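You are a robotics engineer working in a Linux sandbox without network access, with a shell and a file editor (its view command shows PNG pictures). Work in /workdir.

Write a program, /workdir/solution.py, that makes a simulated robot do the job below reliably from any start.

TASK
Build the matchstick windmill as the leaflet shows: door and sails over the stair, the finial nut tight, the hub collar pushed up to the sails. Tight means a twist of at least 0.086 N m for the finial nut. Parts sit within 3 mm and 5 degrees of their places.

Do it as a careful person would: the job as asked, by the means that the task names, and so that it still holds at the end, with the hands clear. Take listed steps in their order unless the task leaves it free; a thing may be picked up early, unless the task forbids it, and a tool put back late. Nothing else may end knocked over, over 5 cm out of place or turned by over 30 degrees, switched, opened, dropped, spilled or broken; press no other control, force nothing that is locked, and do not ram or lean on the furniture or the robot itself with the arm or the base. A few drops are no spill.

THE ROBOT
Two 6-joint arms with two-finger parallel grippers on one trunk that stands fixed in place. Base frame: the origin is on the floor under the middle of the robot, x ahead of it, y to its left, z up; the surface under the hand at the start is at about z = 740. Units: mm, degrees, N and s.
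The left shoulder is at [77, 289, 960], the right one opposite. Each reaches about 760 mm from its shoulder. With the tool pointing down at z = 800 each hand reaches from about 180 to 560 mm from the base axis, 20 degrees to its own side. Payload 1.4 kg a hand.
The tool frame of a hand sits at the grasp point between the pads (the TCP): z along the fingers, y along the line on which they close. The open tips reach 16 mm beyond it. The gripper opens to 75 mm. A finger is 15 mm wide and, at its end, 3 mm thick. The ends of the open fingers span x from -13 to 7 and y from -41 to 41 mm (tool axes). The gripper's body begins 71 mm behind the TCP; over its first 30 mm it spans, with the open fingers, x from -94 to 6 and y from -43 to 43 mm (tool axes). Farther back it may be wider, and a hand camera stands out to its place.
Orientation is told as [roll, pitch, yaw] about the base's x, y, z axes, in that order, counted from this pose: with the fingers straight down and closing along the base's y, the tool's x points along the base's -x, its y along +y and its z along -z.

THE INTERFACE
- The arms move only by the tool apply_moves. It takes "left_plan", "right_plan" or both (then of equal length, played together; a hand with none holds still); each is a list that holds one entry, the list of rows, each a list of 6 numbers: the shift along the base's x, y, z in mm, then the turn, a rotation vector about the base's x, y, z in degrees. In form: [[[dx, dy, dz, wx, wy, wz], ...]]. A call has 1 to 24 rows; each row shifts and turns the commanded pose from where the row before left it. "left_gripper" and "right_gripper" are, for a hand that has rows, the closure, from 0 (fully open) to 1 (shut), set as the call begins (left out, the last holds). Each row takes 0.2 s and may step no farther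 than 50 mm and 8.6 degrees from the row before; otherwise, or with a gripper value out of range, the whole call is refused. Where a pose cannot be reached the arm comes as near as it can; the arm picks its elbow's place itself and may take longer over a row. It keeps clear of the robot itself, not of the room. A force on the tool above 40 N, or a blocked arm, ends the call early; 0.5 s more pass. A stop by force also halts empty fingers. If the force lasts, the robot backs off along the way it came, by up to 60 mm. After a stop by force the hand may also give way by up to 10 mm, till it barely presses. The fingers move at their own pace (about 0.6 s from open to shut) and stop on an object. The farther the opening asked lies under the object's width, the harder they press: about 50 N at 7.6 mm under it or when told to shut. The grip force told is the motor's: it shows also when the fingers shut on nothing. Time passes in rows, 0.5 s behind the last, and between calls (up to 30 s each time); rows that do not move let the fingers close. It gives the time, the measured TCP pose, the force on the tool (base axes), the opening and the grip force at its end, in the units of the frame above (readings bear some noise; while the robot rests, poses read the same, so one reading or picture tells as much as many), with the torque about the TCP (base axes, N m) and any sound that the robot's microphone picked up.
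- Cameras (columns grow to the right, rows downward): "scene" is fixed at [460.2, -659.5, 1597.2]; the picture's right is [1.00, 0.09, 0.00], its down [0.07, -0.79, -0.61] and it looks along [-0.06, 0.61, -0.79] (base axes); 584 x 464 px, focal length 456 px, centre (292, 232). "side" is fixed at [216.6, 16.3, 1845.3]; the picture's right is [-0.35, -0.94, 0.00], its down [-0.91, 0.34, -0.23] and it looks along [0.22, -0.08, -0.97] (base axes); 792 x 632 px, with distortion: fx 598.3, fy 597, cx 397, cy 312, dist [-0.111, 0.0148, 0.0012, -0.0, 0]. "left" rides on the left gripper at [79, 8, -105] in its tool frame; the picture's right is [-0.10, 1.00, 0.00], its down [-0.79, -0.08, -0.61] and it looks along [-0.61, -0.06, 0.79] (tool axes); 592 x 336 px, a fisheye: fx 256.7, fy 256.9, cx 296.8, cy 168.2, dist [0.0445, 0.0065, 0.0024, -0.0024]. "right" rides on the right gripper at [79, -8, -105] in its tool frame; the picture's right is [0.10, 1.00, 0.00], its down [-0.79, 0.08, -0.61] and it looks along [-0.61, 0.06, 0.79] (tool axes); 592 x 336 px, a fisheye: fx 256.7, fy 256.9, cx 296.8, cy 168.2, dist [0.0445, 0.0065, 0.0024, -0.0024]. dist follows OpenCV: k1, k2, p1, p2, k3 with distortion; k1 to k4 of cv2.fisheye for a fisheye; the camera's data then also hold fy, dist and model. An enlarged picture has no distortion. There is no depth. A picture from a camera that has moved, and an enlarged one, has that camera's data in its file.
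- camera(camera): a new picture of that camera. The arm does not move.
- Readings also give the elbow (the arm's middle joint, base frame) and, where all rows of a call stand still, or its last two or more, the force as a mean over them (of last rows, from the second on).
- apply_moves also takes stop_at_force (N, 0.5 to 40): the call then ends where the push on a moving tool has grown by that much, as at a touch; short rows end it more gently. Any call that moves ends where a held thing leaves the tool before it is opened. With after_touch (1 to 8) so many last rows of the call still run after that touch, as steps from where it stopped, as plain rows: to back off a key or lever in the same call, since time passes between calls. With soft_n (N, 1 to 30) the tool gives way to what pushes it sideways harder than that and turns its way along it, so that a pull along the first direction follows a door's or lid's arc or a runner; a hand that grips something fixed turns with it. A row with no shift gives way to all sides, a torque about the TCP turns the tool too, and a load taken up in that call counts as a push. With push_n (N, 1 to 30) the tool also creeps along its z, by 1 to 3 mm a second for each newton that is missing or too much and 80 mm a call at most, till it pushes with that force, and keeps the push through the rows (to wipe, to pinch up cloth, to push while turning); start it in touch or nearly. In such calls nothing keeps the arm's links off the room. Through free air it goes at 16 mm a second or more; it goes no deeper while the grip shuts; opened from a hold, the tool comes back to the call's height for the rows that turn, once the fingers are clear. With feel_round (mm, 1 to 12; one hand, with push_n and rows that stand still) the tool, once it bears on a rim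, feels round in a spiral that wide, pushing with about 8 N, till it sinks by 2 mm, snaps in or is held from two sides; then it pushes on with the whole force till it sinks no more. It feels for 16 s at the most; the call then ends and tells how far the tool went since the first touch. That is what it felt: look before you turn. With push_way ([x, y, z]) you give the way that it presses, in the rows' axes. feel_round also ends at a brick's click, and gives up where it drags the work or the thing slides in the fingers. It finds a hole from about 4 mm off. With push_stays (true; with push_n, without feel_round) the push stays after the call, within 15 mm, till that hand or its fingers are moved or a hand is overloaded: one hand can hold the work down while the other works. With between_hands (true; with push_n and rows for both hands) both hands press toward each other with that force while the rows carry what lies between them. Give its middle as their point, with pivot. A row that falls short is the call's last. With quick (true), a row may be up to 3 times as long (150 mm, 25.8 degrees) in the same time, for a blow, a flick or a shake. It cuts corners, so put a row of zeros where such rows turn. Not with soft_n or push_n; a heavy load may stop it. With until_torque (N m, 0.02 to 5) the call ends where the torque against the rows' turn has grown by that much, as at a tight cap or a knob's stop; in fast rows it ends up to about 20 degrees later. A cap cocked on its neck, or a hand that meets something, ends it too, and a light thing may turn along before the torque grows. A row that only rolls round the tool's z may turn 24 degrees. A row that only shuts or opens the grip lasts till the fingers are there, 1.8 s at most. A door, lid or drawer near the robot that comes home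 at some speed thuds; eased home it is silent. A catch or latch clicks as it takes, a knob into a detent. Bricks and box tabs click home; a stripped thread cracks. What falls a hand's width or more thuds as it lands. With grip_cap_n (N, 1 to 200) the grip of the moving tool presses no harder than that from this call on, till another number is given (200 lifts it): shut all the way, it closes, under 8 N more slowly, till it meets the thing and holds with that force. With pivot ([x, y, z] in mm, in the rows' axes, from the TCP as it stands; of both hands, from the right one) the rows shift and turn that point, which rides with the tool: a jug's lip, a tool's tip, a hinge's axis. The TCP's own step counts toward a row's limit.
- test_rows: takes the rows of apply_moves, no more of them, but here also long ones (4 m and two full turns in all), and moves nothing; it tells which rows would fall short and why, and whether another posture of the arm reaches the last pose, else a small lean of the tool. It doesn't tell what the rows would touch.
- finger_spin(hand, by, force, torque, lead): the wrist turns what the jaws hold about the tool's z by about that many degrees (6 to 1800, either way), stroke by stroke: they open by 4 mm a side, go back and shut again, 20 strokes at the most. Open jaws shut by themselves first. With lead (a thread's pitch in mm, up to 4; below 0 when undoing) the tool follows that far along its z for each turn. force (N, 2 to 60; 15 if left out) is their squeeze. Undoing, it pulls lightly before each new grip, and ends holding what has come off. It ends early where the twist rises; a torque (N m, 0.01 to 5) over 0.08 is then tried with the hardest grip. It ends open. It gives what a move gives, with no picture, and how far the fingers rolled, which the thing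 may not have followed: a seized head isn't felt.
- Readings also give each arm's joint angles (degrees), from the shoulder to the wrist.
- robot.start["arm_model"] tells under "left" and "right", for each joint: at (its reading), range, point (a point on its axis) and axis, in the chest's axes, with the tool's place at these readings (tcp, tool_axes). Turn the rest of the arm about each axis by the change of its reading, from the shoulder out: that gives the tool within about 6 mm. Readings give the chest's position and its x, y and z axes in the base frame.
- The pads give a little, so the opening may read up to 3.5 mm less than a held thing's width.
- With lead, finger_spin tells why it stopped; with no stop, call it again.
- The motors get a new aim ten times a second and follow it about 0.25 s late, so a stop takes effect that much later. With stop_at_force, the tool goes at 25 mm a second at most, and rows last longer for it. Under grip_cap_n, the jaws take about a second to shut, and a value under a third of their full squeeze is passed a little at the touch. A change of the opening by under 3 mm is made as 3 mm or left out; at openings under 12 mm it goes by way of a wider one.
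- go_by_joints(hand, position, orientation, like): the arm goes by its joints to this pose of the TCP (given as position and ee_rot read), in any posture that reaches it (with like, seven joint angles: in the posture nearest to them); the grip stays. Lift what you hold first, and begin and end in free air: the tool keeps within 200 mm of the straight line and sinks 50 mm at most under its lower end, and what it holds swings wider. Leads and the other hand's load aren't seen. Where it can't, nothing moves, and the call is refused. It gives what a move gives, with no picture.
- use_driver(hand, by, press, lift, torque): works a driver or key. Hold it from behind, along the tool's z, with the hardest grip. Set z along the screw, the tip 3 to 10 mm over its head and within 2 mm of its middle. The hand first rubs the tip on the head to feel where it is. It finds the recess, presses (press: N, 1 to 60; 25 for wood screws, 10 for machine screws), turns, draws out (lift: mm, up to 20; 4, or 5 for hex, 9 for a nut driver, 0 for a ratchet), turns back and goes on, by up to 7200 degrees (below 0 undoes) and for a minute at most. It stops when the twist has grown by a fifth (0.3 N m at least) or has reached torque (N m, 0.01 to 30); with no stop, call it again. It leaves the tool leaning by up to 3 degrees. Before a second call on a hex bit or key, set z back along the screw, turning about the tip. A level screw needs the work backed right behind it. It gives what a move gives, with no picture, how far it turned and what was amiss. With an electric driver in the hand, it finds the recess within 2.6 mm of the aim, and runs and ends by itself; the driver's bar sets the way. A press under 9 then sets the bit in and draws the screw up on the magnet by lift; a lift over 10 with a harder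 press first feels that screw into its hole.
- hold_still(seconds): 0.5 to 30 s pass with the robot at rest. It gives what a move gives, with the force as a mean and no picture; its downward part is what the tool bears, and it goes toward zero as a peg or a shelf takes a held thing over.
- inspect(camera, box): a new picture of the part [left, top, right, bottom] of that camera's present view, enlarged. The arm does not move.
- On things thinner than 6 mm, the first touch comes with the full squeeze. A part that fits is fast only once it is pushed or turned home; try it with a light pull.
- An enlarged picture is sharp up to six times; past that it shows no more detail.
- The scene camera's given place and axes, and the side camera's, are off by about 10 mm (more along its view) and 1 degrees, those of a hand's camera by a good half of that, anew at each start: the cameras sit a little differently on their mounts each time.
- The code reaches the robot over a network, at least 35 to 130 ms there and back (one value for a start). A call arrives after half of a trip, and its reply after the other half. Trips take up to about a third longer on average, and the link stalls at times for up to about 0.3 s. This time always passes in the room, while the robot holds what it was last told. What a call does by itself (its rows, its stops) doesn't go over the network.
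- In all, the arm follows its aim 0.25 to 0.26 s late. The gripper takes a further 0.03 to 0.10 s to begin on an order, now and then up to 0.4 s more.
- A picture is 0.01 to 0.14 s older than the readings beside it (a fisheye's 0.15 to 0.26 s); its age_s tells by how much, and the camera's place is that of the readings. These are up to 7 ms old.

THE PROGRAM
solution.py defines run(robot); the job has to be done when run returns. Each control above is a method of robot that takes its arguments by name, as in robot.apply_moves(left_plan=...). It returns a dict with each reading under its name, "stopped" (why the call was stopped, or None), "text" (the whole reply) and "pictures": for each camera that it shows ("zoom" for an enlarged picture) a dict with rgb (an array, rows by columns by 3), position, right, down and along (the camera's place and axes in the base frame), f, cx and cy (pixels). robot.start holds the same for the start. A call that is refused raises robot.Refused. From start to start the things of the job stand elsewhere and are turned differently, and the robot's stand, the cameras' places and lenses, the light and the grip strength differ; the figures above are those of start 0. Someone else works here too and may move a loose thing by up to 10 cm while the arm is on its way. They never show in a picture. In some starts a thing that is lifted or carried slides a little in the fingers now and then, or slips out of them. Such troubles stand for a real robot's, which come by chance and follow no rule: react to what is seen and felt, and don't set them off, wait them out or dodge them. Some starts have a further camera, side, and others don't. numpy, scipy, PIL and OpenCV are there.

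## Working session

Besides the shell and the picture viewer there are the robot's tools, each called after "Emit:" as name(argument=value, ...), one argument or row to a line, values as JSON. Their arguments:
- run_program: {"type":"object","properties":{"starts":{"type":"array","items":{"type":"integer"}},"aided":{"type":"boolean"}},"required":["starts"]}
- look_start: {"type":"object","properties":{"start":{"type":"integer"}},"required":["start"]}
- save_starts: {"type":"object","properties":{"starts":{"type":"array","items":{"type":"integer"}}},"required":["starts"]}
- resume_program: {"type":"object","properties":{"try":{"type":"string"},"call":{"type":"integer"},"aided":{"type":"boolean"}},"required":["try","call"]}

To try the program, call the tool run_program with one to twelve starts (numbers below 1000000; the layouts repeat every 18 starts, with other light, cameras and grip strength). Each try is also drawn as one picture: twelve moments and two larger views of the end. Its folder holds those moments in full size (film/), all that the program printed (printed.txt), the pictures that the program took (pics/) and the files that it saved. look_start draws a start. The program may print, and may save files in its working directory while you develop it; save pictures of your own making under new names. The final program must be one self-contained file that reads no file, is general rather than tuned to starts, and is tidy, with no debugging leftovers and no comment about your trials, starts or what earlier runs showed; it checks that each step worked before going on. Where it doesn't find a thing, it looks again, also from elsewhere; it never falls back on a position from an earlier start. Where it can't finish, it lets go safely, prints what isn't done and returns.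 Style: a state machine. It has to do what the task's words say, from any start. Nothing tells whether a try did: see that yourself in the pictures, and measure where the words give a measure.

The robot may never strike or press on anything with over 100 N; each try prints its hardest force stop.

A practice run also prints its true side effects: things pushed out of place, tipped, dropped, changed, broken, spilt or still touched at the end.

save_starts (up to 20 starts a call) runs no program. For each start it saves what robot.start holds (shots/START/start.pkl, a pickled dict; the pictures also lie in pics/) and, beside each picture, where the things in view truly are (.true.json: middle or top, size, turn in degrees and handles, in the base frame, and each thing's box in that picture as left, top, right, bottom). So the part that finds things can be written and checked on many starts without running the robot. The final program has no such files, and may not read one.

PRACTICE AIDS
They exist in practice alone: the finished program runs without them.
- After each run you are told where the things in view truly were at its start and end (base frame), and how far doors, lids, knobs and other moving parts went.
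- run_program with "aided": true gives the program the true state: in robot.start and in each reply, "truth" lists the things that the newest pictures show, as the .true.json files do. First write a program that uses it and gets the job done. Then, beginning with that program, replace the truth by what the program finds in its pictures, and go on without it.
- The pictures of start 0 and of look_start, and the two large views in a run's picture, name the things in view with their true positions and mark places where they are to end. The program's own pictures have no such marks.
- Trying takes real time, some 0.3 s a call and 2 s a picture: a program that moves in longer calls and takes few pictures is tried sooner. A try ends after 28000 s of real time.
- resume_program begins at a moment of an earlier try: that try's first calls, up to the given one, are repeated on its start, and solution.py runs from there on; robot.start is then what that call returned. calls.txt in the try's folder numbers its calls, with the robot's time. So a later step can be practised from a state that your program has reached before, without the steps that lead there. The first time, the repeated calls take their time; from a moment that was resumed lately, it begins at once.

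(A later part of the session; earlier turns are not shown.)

```bash
cd /workdir; cat src/e_vision.py src/f_space.py
```

```text
from d_kit import *

# ----------------------------------------------------------------------------
# Vision: colours, edges, and the fit of shapes to a picture
# ----------------------------------------------------------------------------

# The look of each material from shade to full light, after white balance.
SHADES = {
    WOOD: [(45, 28, 14), (100, 68, 36), (170, 128, 78), (225, 190, 140), (248, 232, 195)],
    BROWN: [(22, 10, 7), (55, 25, 15), (120, 65, 40), (195, 130, 95)],
    RED: [(35, 6, 5), (90, 15, 12), (160, 40, 32), (215, 75, 62)],
    GREEN: [(12, 22, 8), (40, 70, 25), (100, 140, 75), (150, 185, 125)],
    BLUE: [(8, 12, 35), (25, 40, 95), (70, 95, 165), (120, 145, 215)],
    BRASS: [(45, 30, 8), (110, 80, 22), (190, 150, 60), (245, 215, 130)],
    STEEL: [(70, 68, 66), (235, 233, 230)],
    WHITE: [(70, 66, 58), (150, 146, 138), (235, 232, 225)],
    DARK: [(5, 4, 4), (35, 26, 20)],
    BEECH: [(70, 48, 30), (150, 115, 80), (240, 205, 165)],
    RIM: [(30, 22, 15), (75, 55, 38), (130, 105, 85)],
    MAT: [(35, 36, 39), (95, 97, 105), (165, 168, 182)],
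    TABLE: [(70, 70, 71), (250, 250, 252)],
    BLACK: [(5, 5, 5), (55, 55, 56)],
}
# Brightness and two colour differences, weighted by how much they tell.
OPPONENT = np.array([[0.1, 0.1, 0.1], [1.0, -1.0, 0.0], [0.35, 0.35, -0.7]], np.float32).T


def colour_costs():
    """A table, by colour in 64 steps a channel, of how unlike each material it is."""
    level = np.arange(64, dtype=np.float32) * 4 + 1.5
    rgb = np.stack(np.meshgrid(level, level, level, indexing="ij"), -1).reshape(-1, 3)
    seen = rgb @ OPPONENT
    table = np.full((len(rgb), OTHER + 1), 3.0, np.float32)
    for material, shades in SHADES.items():
        knots = np.array(shades, np.float32) @ OPPONENT
        wanted = np.stack([np.interp(seen[:, 0], knots[:, 0], k) for k in knots.T], 1)
        off, strength = seen - wanted, norm(wanted[:, 1:])
        hue = unit(wanted[:, 1:] + 1e-3)
        along = (off[:, 1:] * hue).sum(1)
        across = off[:, 1] * hue[:, 1] - off[:, 2] * hue[:, 0]
        noise = 2.5 + 0.04 * seen[:, 0]
        square = ((off[:, 0] / 3) ** 2 + (along / (noise + 0.2 * strength)) ** 2
                  + (across / (noise + 0.05 * strength)) ** 2)
        table[:, material] = 2 * np.log1p(square / 3)
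    return table


COSTS = colour_costs()


def costs_of(rgb):
    index = np.clip(rgb, 0, 255).astype(np.int32) >> 2
    return COSTS[(index[..., 0] << 12) + (index[..., 1] << 6) + index[..., 2]]


def sample(image, uv):
    """Values of an image at pixel positions of any shape."""
    flat = uv.reshape(len(uv), -1, 2).astype(np.float32)
    values = cv2.remap(image, flat, None, cv2.INTER_LINEAR, borderMode=cv2.BORDER_REPLICATE)
    return values.reshape(uv.shape[:-1] + image.shape[2:])


class View:
    """A picture without distortion, and the best known pose of its camera."""

    def __init__(self, picture, at, gain=1.0, screens=()):
        self.pose, self.f, self.screens = at, picture["f"], list(screens)
        self.middle = np.array([picture["cx"], picture["cy"]]) - 0.5
        self.rgb = picture["rgb"].astype(np.float32) * np.float32(gain)
        self.size = np.array(self.rgb.shape[1::-1])
        self.closed, self.lines, self.doubt = {}, None, spread(0.01, 0.003)

    def local(self, points):
        return (points - self.pose[:3, 3]) @ self.pose[:3, :3]

    def project(self, points):
        local = self.local(points)
        return local[..., :2] / np.maximum(local[..., 2:], 1e-3) * self.f + self.middle

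    def rays(self, uv):
        local = np.concatenate([(uv - self.middle) / self.f, np.ones(uv.shape[:-1] + (1,))], -1)
        return unit(local @ self.pose[:3, :3].T)

    def on_plane(self, uv, height):
        rays = self.rays(uv)
        return self.pose[:3, 3] + rays * (height - self.pose[2, 3]) / np.minimum(rays[..., 2:], -1e-3)

    def shows(self, uv, border=2):
        return ((uv > border) & (uv < self.size - 1 - border)).all(-1)

    def plain(self, point):
        """The picture with the dark joints between the matchsticks near a point filled in."""
        width = int(np.clip(round(0.2 * self.f / max(self.local(point)[2], 50)), 0, 2)) * 2 + 1
        if width not in self.closed:
            kernel = cv2.getStructuringElement(cv2.MORPH_ELLIPSE, (width, width))
            smooth = cv2.GaussianBlur(self.rgb, (0, 0), 0.6)
            self.closed[width] = cv2.morphologyEx(smooth, cv2.MORPH_CLOSE, kernel)
        return self.closed[width]

    def ridges(self):
        """How much brighter than its surroundings each pixel of the mat is."""
        if self.lines is None:
            soft = cv2.GaussianBlur(self.rgb, (0, 0), 1.0)
            grey, broad = soft.mean(2), cv2.GaussianBlur(soft.mean(2), (0, 0), 2.5)
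            mat = cv2.erode((costs_of(soft)[..., MAT] < 2.5).astype(np.uint8), np.ones((7, 7)))
            self.lines = np.clip((grey - broad) / (broad + 10), -0.04, 0.04) * mat
        return self.lines

    def cast(self, uv, bodies):
        """Range, material, surface normal and body number that pixels should show."""
        rays = self.rays(uv)
        depth, material = np.full(len(uv), np.inf), np.full(len(uv), OTHER)
        normal, number = np.zeros((len(uv), 3)), np.full(len(uv), -1)
        for k, body in enumerate(bodies):
            shape, rot = body.shape, body.pose[:3, :3]
            reach, plane = shape.cast((self.pose[:3, 3] - body.pose[:3, 3]) @ rot, rays @ rot)
            nearer = reach < depth
            depth[nearer], number[nearer] = reach[nearer], k
            material[nearer] = shape.materials[shape.owner[plane[nearer]]]
            normal[nearer] = shape.normals[plane[nearer]] @ rot.T
        return depth, material, normal, number


class Edges:
    """The points of some bodies' edges that a view should show, and what lies on either side."""

    def __init__(self, view, bodies, others=()):
        eye = view.pose[:3, 3]
        points, steps, index = [], [], []
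        for body in bodies:
            shape = body.shape
            facing = shape.normals @ apply(inv(body.pose), eye) + shape.offsets > 0
            one, two = shape.sides.T
            sharp = (shape.normals[one] * shape.normals[two]).sum(1) < 0.6
            keep = np.flatnonzero((facing[one] != facing[two]) | (facing[one] & sharp))
            points.append(apply(body.pose, shape.edge_points[keep]))
            steps.append(shape.edge_steps[keep] @ body.pose[:3, :3].T)
            index.append(keep)
        points, steps, index = np.vstack(points), np.vstack(steps), np.concatenate(index)
        uv = view.project(points)
        along = view.project(points + steps / 2) - view.project(points - steps / 2)
        scale = view.f / np.maximum(view.local(points)[:, 2], 1e-3)
        keep = view.shows(uv, 4) & (norm(along) > 0.25 * scale * norm(steps))
        points, uv, along, scale, index = (a[keep] for a in (points, uv, along, scale, index))
        across = unit(along)[:, ::-1] * [1, -1]
        side = across * np.maximum(0.45 * scale, 1.2)[:, None]
        hits = view.cast(np.vstack([uv, uv - side, uv + side]), list(bodies) + list(others))
        depth, material, normal, number = (np.split(a, 3) for a in hits)
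        reach = norm(points - eye)
        own = [(number[k] >= 0) & (number[k] < len(bodies)) for k in (1, 2)]
        hidden = [(depth[k] < reach - 1.5) & ~own[k - 1] for k in (1, 2)]
        rise = normal[1][:, 2] - normal[2][:, 2]
        keep = ((depth[0] > reach - 0.6) & ~hidden[0] & ~hidden[1] & (own[0] | own[1])
                & ((material[1] != material[2]) | (np.abs(rise) > 0.5)))
        self.points, self.along, self.across = points[keep], along[keep], across[keep]
        self.scale, self.rise, self.index = scale[keep], rise[keep], index[keep]
        self.materials = material[1][keep], material[2][keep]
        self.own = own[0][keep], own[1][keep]

    def find(self, view, points, reach):
        """Where the picture shows these edges within reach mm: offsets in pixels, and weights."""
        count, rows = 12, np.arange(len(points))
        step = np.maximum(reach * self.scale / 8, 0.6)
        offsets = np.arange(-count, count + 1)
        line = view.project(points)[:, None] + (offsets * step[:, None])[..., None] * self.across[:, None]
        taps = np.array([-0.4, -0.2, 0, 0.2, 0.4])[:, None] * self.along[:, None, None]
        rgb = sample(view.plain(points.mean(0)), line[:, :, None] + taps).mean(2)

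        costs = costs_of(rgb)
        sides = [costs[rows, :, material] for material in self.materials]
        for k in (0, 1):
            rest = costs.copy()
            rest[rows, :, self.materials[1 - k]] = np.inf
            sides[k] = np.where(self.own[k][:, None], sides[k], np.minimum(sides[k], rest.min(2) + 1))
        same = (self.materials[0] == self.materials[1])[:, None]
        lead = np.cumsum(np.c_[0 * step, np.tanh((sides[1] - sides[0]) / 2)], 1)
        inner = np.arange(4, 2 * count - 3)
        colour = (lead[:, inner] - lead[:, inner - 4] - lead[:, inner + 5] + lead[:, inner + 1]) / 8

        seen = rgb @ OPPONENT * np.float32([3.0, 1.3, 1.3])
        change = (seen[:, inner + 1] - seen[:, inner - 1]
                  + 0.5 * (seen[:, inner + 2] - seen[:, inner - 2]))
        strength = norm(change) / (14 + 0.12 * seen[:, inner, 0])
        shading = np.tanh(-change[..., 0] * np.sign(self.rise)[:, None] / 40)
        fitting = np.exp(-np.minimum(sides[0], sides[1])[:, inner] / 6)
        evidence = np.log1p(strength) + np.where(same, shading * fitting - 0.6, 1.5 * colour)
        score = evidence - 0.6 * (offsets[inner] / 8) ** 2
        best = np.clip(score.argmax(1), 1, len(inner) - 2)
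        low, mid, high = (evidence[rows, best + k] for k in (-1, 0, 1))
        fine = np.clip(0.5 * (high - low) / np.maximum(2 * mid - low - high, 1e-3), -0.7, 0.7)
        return (offsets[inner][best] + fine) * step, np.clip(mid - 0.5, 0, 1.5) / 1.5

    def slopes(self, view, points):
        """By how many pixels each edge moves across itself for a shift of its point."""
        local = view.local(points)
        depthwise = -(self.across * local[:, :2]).sum(1) / local[:, 2]
        return np.c_[self.across, depthwise] * (view.f / local[:, 2:]) @ view.pose[:3, :3].T


NO_ROWS = np.zeros((0, 6)), np.zeros(0), np.zeros(0), np.zeros(0)


def edge_rows(view, bodies, others, reach, origin):
    """How edges move for a motion of bodies about origin, how far off they are, and their weights."""
    edges = Edges(view, bodies, others) if bodies else None
    if not edges or len(edges.points) < 3:
        return NO_ROWS
    offsets, clear = edges.find(view, edges.points, reach)
    across = edges.slopes(view, edges.points) / edges.scale[:, None]
    return (np.c_[across, np.cross(edges.points - origin, across)], offsets / edges.scale, clear,
            np.hypot(0.2, 0.5 / edges.scale))


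class Grid:
    """The pieces of the mat's lines that a view shows: one every 10 mm, each fifth one stronger."""

    PIECES = np.array([(axis, k % 5 == 0, *np.roll([way * (BOARD_SIZE[axis] / 2 - 10 * k), b], axis), 0)
                       for axis, way in ((0, -1), (1, 1)) for k in range(1, int(BOARD_SIZE[axis] / 10))
                       for b in np.arange(20, BOARD_SIZE[1 - axis] - 19, 20) - BOARD_SIZE[1 - axis] / 2])

    def __init__(self, view, board, others):
        points = apply(board.pose, self.PIECES[:, 2:])
        sight = points - view.pose[:3, 3]
        keep = np.flatnonzero(view.shows(view.project(points), 8) & (view.local(points)[:, 2] > 40)
                              & (sight[:, 2] < -0.3 * norm(sight)))
        keep = keep[view.cast(view.project(points[keep]), others)[3] < 0]
        keep = keep[np.argsort(norm(sight[keep]) * (1 - 0.4 * self.PIECES[keep, 1]))[:500]]
        self.axis, self.strong = self.PIECES[keep, 0].astype(int), self.PIECES[keep, 1] > 0
        self.points, self.across = points[keep], board.pose[:3, :3].T[self.axis]
        self.pixel = view.local(self.points)[:, 2] / view.f
        rise = (sight[keep] * self.across).sum(1) / sight[keep, 2]
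        self.slant = self.across - Z * rise[:, None]

    def profiles(self, view, offsets):
        lines = self.points[:, None] + offsets[..., None] * self.across[:, None]
        along = np.linspace(-9, 9, 16)[:, None] * np.cross(Z, self.across)[:, None, None]
        return sample(view.ridges(), view.project(lines[:, :, None] + along)).mean(2)

    def slopes(self, origin):
        return np.c_[unit(self.slant), np.cross(self.points - origin, unit(self.slant))]

    def lock(self, view, doubt):
        """The camera's motion, likely under its covariance, that brings most lines onto the picture's."""
        offsets, slopes = np.linspace(-16, 16, 81), self.slopes(view.pose[:3, 3]) * norm(self.slant)[:, None]
        profiles = np.clip(self.profiles(view, offsets), 0, 0.02) * (1 + self.strong)[:, None]
        profiles = cv2.GaussianBlur(profiles.astype(np.float32), (9, 1), 1.3)
        random, root = np.random.default_rng(0), np.linalg.cholesky(doubt)
        tries, rows = random.normal(size=(3000, 6)) * 1.5, np.arange(len(slopes)) * len(offsets)
        for width in (0.6, 0.4, 0.25, 0.15, 0):
            index = np.clip(tries @ (slopes @ root).T / 0.4 + 40.5, 0, 80).astype(np.int32)
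            score = profiles.ravel()[index + rows].mean(1) / (profiles.mean() + 1e-9)
            best = tries[np.argsort(0.01 * (tries ** 2).sum(1) - score)[:40]]
            tries = np.vstack([best, np.repeat(best, 15, 0) + random.normal(size=(600, 6)) * width])
        return root @ best[0]

    def rows(self, view, reach):
        """As edge_rows, for a motion of the mat about the camera."""
        if not len(self.points):
            return NO_ROWS
        step = np.maximum(0.5 * self.pixel * norm(self.slant), reach / 8)
        profile = self.profiles(view, np.arange(-8, 9) * step[:, None])
        best, rows = profile[:, 1:-1].argmax(1) + 1, np.arange(len(step))
        low, mid, high = (profile[rows, best + k] for k in (-1, 0, 1))
        fine = np.clip(0.5 * (high - low) / np.maximum(2 * mid - low - high, 1e-6), -0.7, 0.7)
        return (self.slopes(view.pose[:3, 3]), (best - 8 + fine) * step / norm(self.slant),
                4 * np.clip(mid / 0.006 - 0.25, 0, 1), np.hypot(0.08, 0.35 * self.pixel))


def robust_step(rows, reach, stiffness, pull):
    """The motion that best explains the rows under a prior, what they tell, and the share that agrees."""
    slopes, misses, clear, noise = (np.concatenate(a) for a in zip(*rows))
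    step, weights = np.linalg.solve(stiffness, pull), 0 * clear
    step *= min(1, 0.2 * reach / max(np.abs(slopes @ step).max(initial=0), 1e-9))
    for narrowing in (0.8, 0.5, 0.3, 0.25, 0.25):
        width = np.maximum(narrowing * reach, noise)
        weights = clear / (1 + ((misses - slopes @ step) / width) ** 2) ** 2 / (2 * width) ** 2
        told = slopes.T @ (slopes * weights[:, None])
        step = np.linalg.solve(told + stiffness, slopes.T @ (weights * misses) + pull)
    agreeing = (clear > 0.25) & (np.abs(misses - slopes @ step) < 2 * noise)
    return step, told, agreeing


def narrowing_reaches(first):
    """Search distances from the first down to 1 mm."""
    count = int(np.ceil(np.log(max(first, 1.5)) / np.log(1.5))) + 1
    return np.r_[np.geomspace(max(first, 1.5), 1, count), 1]


class Fit:
    """The outcome of fitting: a pose, its covariance, and the share and number of edges that agree."""

    def __init__(self, at, doubt, agreeing):
        self.pose, self.doubt = at, doubt
        self.share, self.count = agreeing.sum() / max(len(agreeing), 1), agreeing.sum()


def fit_together(bodies, doubts, views, others, reach, starts=None):
    """Fits bodies and cameras to the edges in the views; each is expected at its pose, within its doubt."""
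    bodies = [Body(body.shape, body.pose) for body in bodies]
    things = bodies + views
    expected = [thing.pose for thing in things]
    stiffness = np.linalg.inv(block_diag(*doubts, *(view.doubt for view in views)))
    for body, start in zip(bodies, starts or ()):
        body.pose = start
    for reach in narrowing_reaches(reach):
        rows = []
        for (b, body), (v, view) in itertools.product(enumerate(bodies), enumerate(views, len(bodies))):
            rest = [other for other in bodies if other is not body] + list(others) + view.screens
            own, *measured = edge_rows(view, [body], rest, reach, body.pose[:3, 3])
            slopes = np.zeros((len(own), len(things), 6))
            slopes[:, b], slopes[:, v] = own, -own
            slopes[:, v, 3:] -= np.cross(body.pose[:3, 3] - view.pose[:3, 3], own[:, :3])
            rows.append((slopes.reshape(len(own), 6 * len(things)), *measured))
        pull = stiffness @ np.concatenate([gap(thing.pose, at) for thing, at in zip(things, expected)])
        step, told, agreeing = robust_step(rows, reach, stiffness, pull)
        for thing, own in zip(things, step.reshape(-1, 6)):
            thing.pose = moved(thing.pose, own)
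    doubt = np.linalg.inv(told + stiffness)
    counts = np.cumsum([len(row[0]) for row in rows])[len(views) - 1::len(views)]
    return [Fit(body.pose, doubt[6 * b:6 * b + 6, 6 * b:6 * b + 6], own)
            for b, (body, own) in enumerate(zip(bodies, np.split(agreeing, counts)))]


def fit_shape(shape, expected, doubt, views, others, reach, start=None):
    """Fits one shape and leaves the cameras as they are."""
    views = [copy.copy(view) for view in views]
    return fit_together([Body(shape, expected)], [doubt], views, others, reach, [expected if start is None else start])[0]


def fit_camera(view, doubt, board, anchors, others, reach):
    """Moves a view's camera to where the mat and some known bodies are seen in their places."""
    expected, stiffness, grid = view.pose, np.linalg.inv(doubt), None
    others = list(others) + view.screens
    for reach in narrowing_reaches(reach):
        if reach < 3 and grid is None:
            grid = Grid(view, board, anchors + others)
            if len(grid.points) > 30:
                view.pose = moved(view.pose, -grid.lock(view, doubt))
        if grid is None:
            rows = [edge_rows(view, [board] + anchors, others, reach, view.pose[:3, 3])]
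        else:
            rows = [edge_rows(view, anchors, [board] + others, reach, view.pose[:3, 3]),
                    grid.rows(view, reach)]
        step, told, agreeing = robust_step(rows, reach, stiffness, stiffness @ gap(expected, view.pose))
        view.pose, doubt = moved(view.pose, -step), np.linalg.inv(told / 10 + stiffness)
    return Fit(view.pose, np.linalg.inv(told + stiffness / 25), agreeing)
from e_vision import *

# ----------------------------------------------------------------------------
# Free space: the arm as a set of balls, and how far they keep from bodies
# ----------------------------------------------------------------------------


def finger_points():
    """Points on the finger that closes toward -y, as it stands when shut."""
    zs, backs, inners, outers = np.array(FINGER[::-1]).T
    points = []
    for z in (16, 13, 10, 6, 2, -3, -9, -16, -24, -33, -45, -60):
        back, inner, outer = (np.interp(z, zs, a) for a in (backs, inners, outers))
        count = int((6 - back) / (4.5 if z > -10 else 8 if z > -30 else 14)) + 2
        points += [(x, y, z) for x in np.linspace(back, 6, count) for y in (inner, outer)]
    return np.array(points)


FINGER_POINTS = finger_points()
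# x, y, z and radius, in the tool's frame, of the gripper's body and of the camera on its rod.
BODY_BALLS = np.array([(x, y, -84, 18) for x in (-82, -57, -32, -6) for y in (-32, -11, 11, 32)]
                      + [(-44, 0, z, 35) for z in (-115, -140, -165)]
                      + [(x, 0, -115, 10) for x in (0, 16, 32, 48, 64)] + [(87, 0, -115, 30)], float)
# The same for the links behind the gripper, by the number of the link.
LINK_BALLS = {1: np.array([(0, 0, z, 45) for z in (130, 200, 264)], float),
              2: np.array([(x, 0, 55, 42) for x in (50, 100, 150, 200, 245)], float),
              3: np.array([(30, 0, 20, 38), (74, 0, 0, 36), (74, 0, 60, 44)], float)}


def gripper_balls(opening):
    """The gripper in the tool's frame."""
    finger = np.vstack([np.c_[FINGER_POINTS, np.zeros(len(FINGER_POINTS))],
                        [(x, 13, -68, 13) for x in (-86, -64, -42, -20, -2)]]) + [0, opening / 2, 0, 0]
    return np.vstack([finger, finger * [1, -1, 1, 1], BODY_BALLS])


def shape_balls(shape, at):
    """A carried shape, as points along its edges."""
    points = np.vstack([shape.corners, shape.edge_points[::3]])
    points = points[np.unique(np.round(points / 3), axis=0, return_index=True)[1]]
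    return np.c_[apply(at, points), np.zeros(len(points))]


def link_balls(side, tools):
    """Centres and radii of the arm behind the gripper, for a stack of tool poses."""
    frames = links(side, inverse(side, tools))
    return (np.concatenate([apply(frames[k], balls[:, :3]) for k, balls in LINK_BALLS.items()], -2),
            np.concatenate([balls[:, 3] for balls in LINK_BALLS.values()]))


def clearance(centres, radii, bodies, enough=25.0):
    """For each of a stack of sets of balls, their least distance from the bodies, up to enough."""
    least = np.full(len(centres), float(enough))
    low, high = (centres - radii[:, None]).min(1) - enough, (centres + radii[:, None]).max(1) + enough
    for body in bodies:
        shape, corners = body.shape, apply(body.pose, body.shape.corners)
        sets = np.flatnonzero(((low < corners.max(0)) & (high > corners.min(0))).all(1))
        local = (centres[sets] - body.pose[:3, 3]) @ body.pose[:3, :3]
        outside = (np.abs(local - shape.centre) - (shape.high - shape.centre)).max(-1)
        which, ball = np.nonzero(outside < radii + least[sets, None])
        if len(which):
            np.minimum.at(least, sets[which], shape.distance(local[which, ball]) - radii[ball])
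    return least


def straight(start, end, step=4.0):
    """Poses along the straight way from one pose to another, without the first."""
    way = gap(start, end)
    count = int(np.ceil(max(norm(way[:3]) / step, norm(way[3:]) / DEG / step * 2.5, 1)))
    return np.array([moved(start, way * k / count) for k in range(1, count + 1)])


def joint_line(side, start, end, step):
    """Joint angles from start to end, without the first, about step mm and step / 6 degrees apart."""
    tools = forward(side, np.linspace(start, end, 7))
    ways = gaps(tools[:-1], tools[1:])
    longest = max(norm(ways[:, :3]).max(), norm(ways[:, 3:]).max() / DEG * 6) * 6
    return np.linspace(start, end, int(longest / step) + 2)[1:]
```

```bash
cd /workdir; cat src/g_hand.py src/h_scene.py
```

```text
from f_space import *

# ----------------------------------------------------------------------------
# A hand: its moves against the joints' friction, its grip and its camera
# ----------------------------------------------------------------------------

FULL_OPENING = 75.0
# How far each joint trails its command by friction, and its stiffness in N mm per radian.
FRICTION = np.radians([0.35, 1.15, 0.7, 0.65, 0.65, 0.6])
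RUN_UP = np.radians([0.6, 1.0, 1.0, 1.2, 0.9, 1.0])
SCATTER = np.radians([0.12, 0.35, 0.35, 0.17, 0.1, 0.2])
STIFFNESS = np.array([80e3, 80e3, 80e3, 10e3, 10e3, 10e3])


class Trouble(Exception):
    """A step did not work."""


class Load:
    """A part in a hand, with its pose in the tool's frame."""

    def __init__(self, part, at):
        self.part, self.pose = part, at


def camera_pose(picture):
    u, _, v = np.linalg.svd(np.c_[picture["right"], picture["down"], picture["along"]])
    return pose(u @ v, picture["position"])


class Hand:
    """One arm with its gripper and camera. Poses are true ones unless they are called read."""

    def __init__(self, robot, name):
        self.robot, self.name, self.side = robot, name, SIDES[name]
        self.model, self.play = ArmModel(self.side), np.zeros(6)
        self.read(robot.start)
        self.command = self.q.copy()
        self.trail = np.array([-FRICTION, FRICTION])
        self.lens = robot.start["pictures"][name]
        self.read_mount = inv(self.reading) @ camera_pose(self.lens)
        self.mount_error = np.eye(4)
        self.gain = np.ones(3)
        self.load = None

    def read(self, reply):
        angles = Rotation.from_euler("xyz", reply[f"{self.name}_ee_rot"], degrees=True)
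        self.reading = pose(angles.as_matrix() @ DOWN, reply[f"{self.name}_position"])
        self.q = inverse(self.side, self.reading)
        self.opening = reply[f"{self.name}_grip_width"]
        self.force = np.array(reply[f"{self.name}_ft_force"])
        self.reply = reply

    @property
    def tool(self):
        return self.model.true(self.q, self.play)

    @property
    def mount(self):
        return self.mount_error @ self.read_mount

    def gripper(self):
        return Body(Shape(finger_solids(self.opening) + [PALM], 200), self.tool)

    # Moves

    def run(self, commands, **options):
        """Plays a list of joint commands, split where one is too long for a row."""
        steps = []
        for before, command in itertools.pairwise([self.command, *commands]):
            steps.extend(joint_line(self.side, before, command, 48))
        for first in range(0, len(steps), 24):
            chunk, before = np.array(steps[first:first + 24]), self.q
            tools = forward(self.side, np.vstack([self.command, chunk]))
            rows = gaps(tools[:-1], tools[1:]) / np.r_[1, 1, 1, DEG, DEG, DEG]
            self.read(self.robot.apply_moves(**{f"{self.name}_plan": [rows.tolist()]}, **options))
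            self.command = chunk[-1]
            self.track_backlash(before, chunk)
            if self.reply["stopped"]:
                self.command = self.q.copy()
                raise Trouble(f"the {self.name} arm was stopped: {self.reply['stopped']}")

    def reset(self, q=None):
        """Sets the commanded pose outright, after a call that has left it somewhere unknown."""
        self.command = self.q.copy() if q is None else q
        at, before = forward(self.side, self.command), self.q
        angles = Rotation.from_matrix(at[:3, :3] @ DOWN).as_euler("xyz", degrees=True)
        self.read(self.robot.go_by_joints(hand=self.name, position=at[:3, 3].tolist(), orientation=angles.tolist(),
                                          like=self.reply[f"{self.name}_joint angles"]))
        self.track_backlash(before, [self.command])

    def track_backlash(self, before, commands):
        motor = [before]
        for command in commands:
            motor.append(np.clip(motor[-1], command - self.trail[1], command - self.trail[0]))
        steps = np.diff(motor, axis=0)
        made, wanted = self.q - before, motor[-1] - before
        one_way = np.abs(steps).sum(0) < np.abs(wanted) + 0.1 * DEG
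        for step in np.where(one_way, made / len(steps), steps):
            self.play = np.clip(self.play + step / ArmModel.BACKLASH, -1, 1)

    def follow(self, path, **options):
        """Goes through joint readings, leading each joint by as much as it trails."""
        way, commands = np.zeros(6), []
        for before, q in itertools.pairwise([self.q, *path]):
            way = np.clip(way + (q - before) / (0.25 * FRICTION), -1, 1)
            commands.append(q + self.trail.mean(0) + way * np.diff(self.trail, axis=0)[0] / 2)
        last_stretch = path[-1] - (self.q if len(path) < 3 else path[-3])
        self.run(commands, **options)
        for joint in np.flatnonzero((np.abs(way) == 1) & (np.abs(last_stretch) > FRICTION)):
            k, trailed = int(way[joint] > 0), self.command[joint] - self.q[joint]
            self.trail[k, joint] += 0.15 * np.clip(trailed - self.trail[k, joint], -0.5 * DEG, 0.5 * DEG)

    def joints_along(self, tools):
        """Joint readings for a row of poses that begins where the hand is."""
        path, play = self.model.joints(tools, self.play), [self.play]
        for step in np.diff(np.vstack([self.q, path]), axis=0):
            play.append(np.clip(play[-1] + step / ArmModel.BACKLASH, -1, 1))
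        return self.model.joints(tools, np.array(play[1:]))

    def glide(self, tool, step=6.0, **options):
        """Goes straight to a pose, by step mm a row."""
        self.follow(self.joints_along(straight(self.tool, tool, step)), **options)

    def line_up(self, point, spot, way, tolerance=0.45):
        """Sets two joints so that a turn of a third carries a point of the tool through a spot.

        A joint cannot make a small step, for it sticks and then slips; so it takes a run-up, from
        the side away from the work, until it happens to stop in the right place. Gives the third
        joint and its turn for a millimetre along way.
        """
        slopes = jacobian(self.side, self.q, apply(self.tool, point))[:3].T
        driver = int(np.argmax(np.abs(unit(slopes) @ way) - 0.1 * (norm(slopes) < 300) - (norm(slopes) < 120)))
        pair = list(max(itertools.combinations(np.delete(np.arange(5), driver), 2), key=lambda two: abs(
            np.linalg.det(unit(slopes[[driver, *two]]))) / (norm(slopes) * SCATTER)[list(two)].sum()))
        sides = np.where(slopes @ way > 0, 1.0, -1.0)
        rest, lead = self.q.copy(), FRICTION * 1.25
        for attempt in range(14):
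            turns = np.zeros(6)
            for _ in range(2):
                reached = apply(self.model.true(self.q + turns, self.play), point)
                turns[[driver] + pair] += np.linalg.solve(slopes[[driver] + pair].T, spot - reached)
            across = (slopes - np.outer(slopes @ way / (slopes[driver] @ way), slopes[driver])) * turns[:, None]
            if norm(across.sum(0)) < tolerance * (1 + attempt / 14):
                break
            moving = [j for j in pair if norm(across[j]) > 0.6 * tolerance] or pair
            play = np.where(np.isin(np.arange(6), moving), sides, self.play)
            wanted = self.q + turns + ArmModel.BACKLASH * (play - self.play)
            back, fore = rest.copy(), rest.copy()
            back[moving] = (wanted - sides * (RUN_UP + FRICTION))[moving]
            fore[moving] = (wanted + sides * lead)[moving]
            self.run([back, back, back, fore, fore])
            self.play[moving] = sides[moving]
            lead[moving] += 0.6 * (sides * (wanted - self.q))[moving]
            rest[moving] = (self.q + 0.3 * sides * FRICTION)[moving]
        return driver, 1 / (slopes[driver] @ way), rest

    def grip(self, opening, **options):
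        closure = float(np.clip(1 - opening / FULL_OPENING, 0, 1))
        self.run([self.command], **{f"{self.name}_gripper": closure}, **options)

    # The camera

    def picture(self, point, radius):
        """An enlarged view of a ball in the room."""
        lens, local = self.lens, apply(inv(self.tool @ self.mount), point)
        off = np.arctan2(norm(local[:2]), local[2])
        off *= 1 + sum(k * off ** (2 * n + 2) for n, k in enumerate(lens["dist"]))
        middle = unit(local[:2]) * off * lens["f"] + [lens["cx"], lens["cy"]]
        size = np.array(lens["rgb"].shape[1::-1])
        half = np.clip(np.arctan2(radius, norm(local)) * lens["f"], 50, size[1] / 2)
        middle = np.clip(middle, half, size - half)
        frame = np.r_[middle - half, middle + half].round().astype(int).tolist()
        picture = self.robot.inspect(camera=self.name, box=frame)["pictures"]["zoom"]
        mount = self.mount_error @ inv(self.reading) @ camera_pose(picture)
        mount[:3, 3] = self.mount[:3, 3]
        view = View(picture, self.tool @ mount, self.gain, [self.gripper()])
        view.mount = mount
        return view
from g_hand import *

# ----------------------------------------------------------------------------
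# The scene: what stands where, and how the hands get round it
# ----------------------------------------------------------------------------

MAT_HEIGHT = 752.0
GROUND_ON_BOARD = shift(15, 0, 0)
MAT_COLOUR = np.array(SHADES[MAT][1]) / np.mean(SHADES[MAT][1])


def surroundings_solids():
    """Room to keep out of, from the board's middle: the leaflet behind it, the tools to its right."""
    leaflet = [(x + 0.35 * (z + 12), y, z) for x in (168, 500) for y in (-285, 230) for z in (-12, 330)]
    return [(np.array(leaflet, float), OTHER), box((48, 182), (-690, -470), (-12, 25), OTHER),
            box((-185, 35), (-700, -535), (-12, 110), OTHER)]


class NoWay(Trouble):
    """An arm cannot get to a pose."""


class Scene:
    """Both hands and all that is known to stand on the table."""

    def __init__(self, robot):
        self.robot = robot
        self.hands = [Hand(robot, name) for name in SIDES]
        self.board = Body(Shape(board_solids(), 8), shift(450, 100, MAT_HEIGHT))
        self.ground = Body(Shape(ground_solids(), 3), None)
        self.holders = Body(Shape(holder_solids(), 4), None)
        self.surroundings = Body(Shape(surroundings_solids(), 200), None)
        self.set_board(self.board.pose)
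        self.parts = []

    def set_board(self, at):
        self.board.pose = self.holders.pose = self.surroundings.pose = at
        self.ground.pose = at @ GROUND_ON_BOARD

    def standing(self, without=()):
        """The bodies that are known and not in a hand."""
        held = [hand.load.part for hand in self.hands if hand.load]
        parts = [part for part in self.parts if part.pose is not None and part not in held]
        return [body for body in [self.board, self.ground, self.holders] + parts if body not in without]

    def other(self, hand):
        return self.hands[self.hands[0] is hand]

    # Getting about

    def room(self, hand, tools, opening=None, carried=None, without=(), enough=25.0):
        """How far the arm keeps from everything at some tool poses."""
        balls = gripper_balls(hand.opening if opening is None else opening)
        if carried is not None:
            balls = np.vstack([balls, carried])
        centres, radii = link_balls(hand.side, tools)
        centres = np.concatenate([centres, apply(tools, balls[:, :3])], 1)
        radii = np.r_[radii, balls[:, 3]]
        return clearance(centres, radii, self.standing(without) + [self.surroundings], enough)

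    def arm_balls(self, hand, tools):
        balls = np.vstack([BODY_BALLS[[0, 3, 12, 15, 16, 18, -1]] + [0, 0, 0, 10], (-10, 0, -20, 55)])
        centres, radii = link_balls(hand.side, tools)
        return np.concatenate([centres, apply(tools, balls[:, :3])], -2), np.r_[radii, balls[:, 3]]

    def room_between_arms(self, hand, tools, other_tool=None):
        other = self.other(hand)
        theirs, their_radii = self.arm_balls(other, other.tool if other_tool is None else other_tool)
        ours, radii = self.arm_balls(hand, tools)
        return (norm(ours[:, :, None] - theirs) - radii[:, None] - their_radii).min((1, 2))

    def route(self, hand, goal):
        """Corners, in joint readings, of a way to a pose that keeps clear of everything."""
        start, end = hand.q, hand.model.joints(goal)
        carried = shape_balls(hand.load.part.shape, hand.load.pose) if hand.load else None

        def room_at(qs):
            tools = hand.model.true(np.array(qs))
            return np.minimum(self.room(hand, tools, carried=carried), self.room_between_arms(hand, tools))

        end_rooms = room_at([start, end])

        def free(a, b):
            qs = np.vstack([a, joint_line(hand.side, a, b, 16)])
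            away = [norm(forward(hand.side, qs)[:, :3, 3] - forward(hand.side, q)[:3, 3]) for q in (start, end)]
            needed = np.minimum(20, np.minimum(*(r - 1.5 + 0.1 * d for r, d in zip(end_rooms, away))))
            return (room_at(qs[::4]) > needed[::4]).all() and (room_at(qs) > needed).all()

        def raised(tool, up, back):
            inward = unit((shoulder(hand.side) - tool[:3, 3]) * [1, 1, 0])
            q = hand.model.joints(shift(up * Z + back * inward) @ tool)
            return np.clip(q, LOWEST + np.radians([4, 4, 18, 4, 4, 4]), HIGHEST - 4 * DEG)

        if free(start, end):
            return [end]
        detours = [(0, 0), (30, 0), (60, 20), (0, 60), (110, 30), (50, 110), (170, 60), (130, 150), (240, 130)]
        outs, ins = ([(norm(d), q) for d in detours for q in [raised(tool, *d) if any(d) else own] if free(own, q)]
                     for tool, own in ((hand.tool, start), (goal, end)))
        for (_, a), (_, b) in sorted(itertools.product(outs, ins), key=lambda p: p[0][0] + p[1][0]):
            if free(a, b):
                return [a, b, end]
        raise NoWay(f"the {hand.name} arm finds no free way")

    def travel(self, hand, goal):
        """Takes a hand to a pose through free air, slowing toward the end."""
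        path = [hand.q]
        for corner in self.route(hand, goal):
            if norm(corner - path[-1]) > 1e-6:
                path.extend(joint_line(hand.side, path[-1], corner, 26 if hand.load else 36))
        if len(path) > 1:
            hand.follow(path[1:-1] + [path[-1] + share * (path[-2] - path[-1]) for share in (0.4, 0.12, 0)])

    def rest_pose(self, hand):
        return pose(tool_axes(hand.side * 25 * DEG, 10 * DEG), (235, hand.side * 400, 1010))

    def park(self, hand):
        if norm(gap(hand.tool, self.rest_pose(hand))[:3]) > 30:
            self.travel(hand, self.rest_pose(hand))

    def aimed(self, hand, point, distance, rot, off_axis=20.0):
        """The tool pose with axes rot that shows a point, from a distance, beside the fingers."""
        sight = hand.mount[:3, :3] @ [0, -np.sin(off_axis * DEG), np.cos(off_axis * DEG)]
        return pose(rot, point - (rot @ (distance * sight + hand.mount[:3, 3])[..., None])[..., 0])

    def viewpoints(self, hand, point, distances):
        """Tool poses within reach that show a point, and the camera's lines of sight."""
        ahead = np.arctan2(*(point - shoulder(hand.side))[1::-1])
        heading, lean, roll, distance = np.stack(np.meshgrid(
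            np.radians(np.arange(-75, 76, 15)), np.radians(np.arange(0, 61, 15)), np.radians([-60, -30, 0, 30, 60]),
            distances)).reshape(4, -1)
        tools = self.aimed(hand, point, distance[:, None], tool_axes(ahead + heading, lean, roll))
        tools = tools[(slack(hand.model.joints(tools, rounds=0)) > 8) & (tools[:, 2, 3] > MAT_HEIGHT + 60)]
        return tools, point - (tools @ hand.mount)[:, :3, 3]

    def go_to_best(self, hand, tools, costs, point, apart=35.0):
        """Takes a hand to the cheapest of some viewpoints that is free and has a clear view of a point."""
        order = np.argsort(costs + norm(hand.model.joints(tools, rounds=0) - hand.q) / 8)
        order = order[self.room_between_arms(hand, tools[order]) > apart]
        for batch in np.array_split(order[:200], 10) if len(order) > 9 else [order]:
            for tool in tools[batch[self.room(hand, tools[batch]) > 22]] if len(batch) else ():
                try:
                    return self.travel(hand, tool)
                except NoWay:
                    pass
        raise Trouble(f"the {hand.name} hand finds no place to look from")

    def watch(self, hand, point):
        """Puts a hand where its camera sees a point across the line of sight of the other hand's."""
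        theirs = unit(point - (self.other(hand).tool @ self.other(hand).mount)[:3, 3])
        tools, sights = self.viewpoints(hand, point, (230, 290, 360))
        costs = (unit(sights) @ theirs) ** 2 * 3 + norm(sights) / 300 + (unit(sights)[:, 2] + 0.42) ** 2 * 8
        self.go_to_best(hand, tools, costs, point)

    # Looking

    def look(self, hand, point, radius, reach=2.0):
        """A view of a ball in the room, with the camera's place checked against the mat."""
        view = hand.picture(point, radius)
        view.screens.append(self.other(hand).gripper())
        self.place_camera(hand, view, reach)
        return view

    def place_camera(self, hand, view, reach):
        tool, others = hand.tool, self.standing([self.board, self.ground])
        others += [Body(h.load.part.shape, h.tool @ h.load.pose) for h in self.hands if h.load]
        lever, expected = view.pose[:3, 3] - tool[:3, 3], view.pose
        doubt = carried(hand.model.uncertainty(hand.q, hand.play), lever)
        fit = fit_camera(view, doubt * 2, self.board, [self.ground], others, reach)
        placed_well = fit.share > 0.6 and fit.count > 25
        if placed_well:
            self.balance(hand, view, others + [self.ground])
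            hand.model.learn(hand.q, hand.play, view.pose @ inv(view.mount), carried(fit.doubt, -lever))
        view.pose = view.pose if placed_well else expected
        view.doubt = np.linalg.inv(np.linalg.inv(fit.doubt) / 4 + np.linalg.inv(doubt)) if placed_well else doubt * 2
        view.screens[0].pose = view.pose @ inv(view.mount)
        view.fit = fit
        return placed_well

    def balance(self, hand, view, others):
        """Sets the camera's colour gains so that the mat has its known colour."""
        uv = np.stack(np.meshgrid(*(np.linspace(20, n - 20, 16) for n in view.size)), -1).reshape(-1, 2)
        uv = uv[view.cast(uv, [self.board] + others + view.screens)[1] == MAT]
        if len(uv) > 40:
            rgb = sample(cv2.blur(view.rgb, (7, 7)), uv)
            seen = np.median(rgb / (rgb.mean(1, keepdims=True) + 1), 0)
            hand.gain = hand.gain * np.clip(MAT_COLOUR / seen * seen.mean(), 0.9, 1.1) ** 0.5

    def measure_mount(self, hand):
        """Finds how the camera sits on the hand from a picture of the open fingers."""
        view = hand.picture(apply(hand.tool, (0, 0, 0)), 72)
        view.pose, view.screens = view.mount, []
        shape = Shape(finger_solids(hand.opening)[:2] + finger_solids(hand.opening)[3:5], 1.5)
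        view.screens = [Body(Shape([box((-94, 8), 130, (-100, -42), BLACK)], 200), np.eye(4))]
        fit = fit_shape(shape, np.eye(4), spread(8, 0.5), [view], [], 9)
        if fit.share > 0.45:
            hand.mount_error = inv(fit.pose) @ hand.mount_error
        return fit

    def ground_in(self, view):
        """Where in the room a view shows the middle of the green ground; None if it does not."""
        costs = costs_of(cv2.GaussianBlur(view.rgb, (0, 0), 2))
        green = (costs.argmin(2) == GREEN).astype(np.uint8)
        found = []
        for outline in cv2.findContours(green, cv2.RETR_EXTERNAL, cv2.CHAIN_APPROX_SIMPLE)[0]:
            if len(outline) > 8:
                flat = view.on_plane(outline[:, 0].astype(float), MAT_HEIGHT + 12)[:, :2]
                middle, sides, _ = cv2.minAreaRect(flat.astype(np.float32))
                found.append((np.abs(np.sort(sides) - [116, 136]).max(), middle))
        return np.r_[min(found)[1], MAT_HEIGHT + 12] if found and min(found)[0] < 24 else None
```

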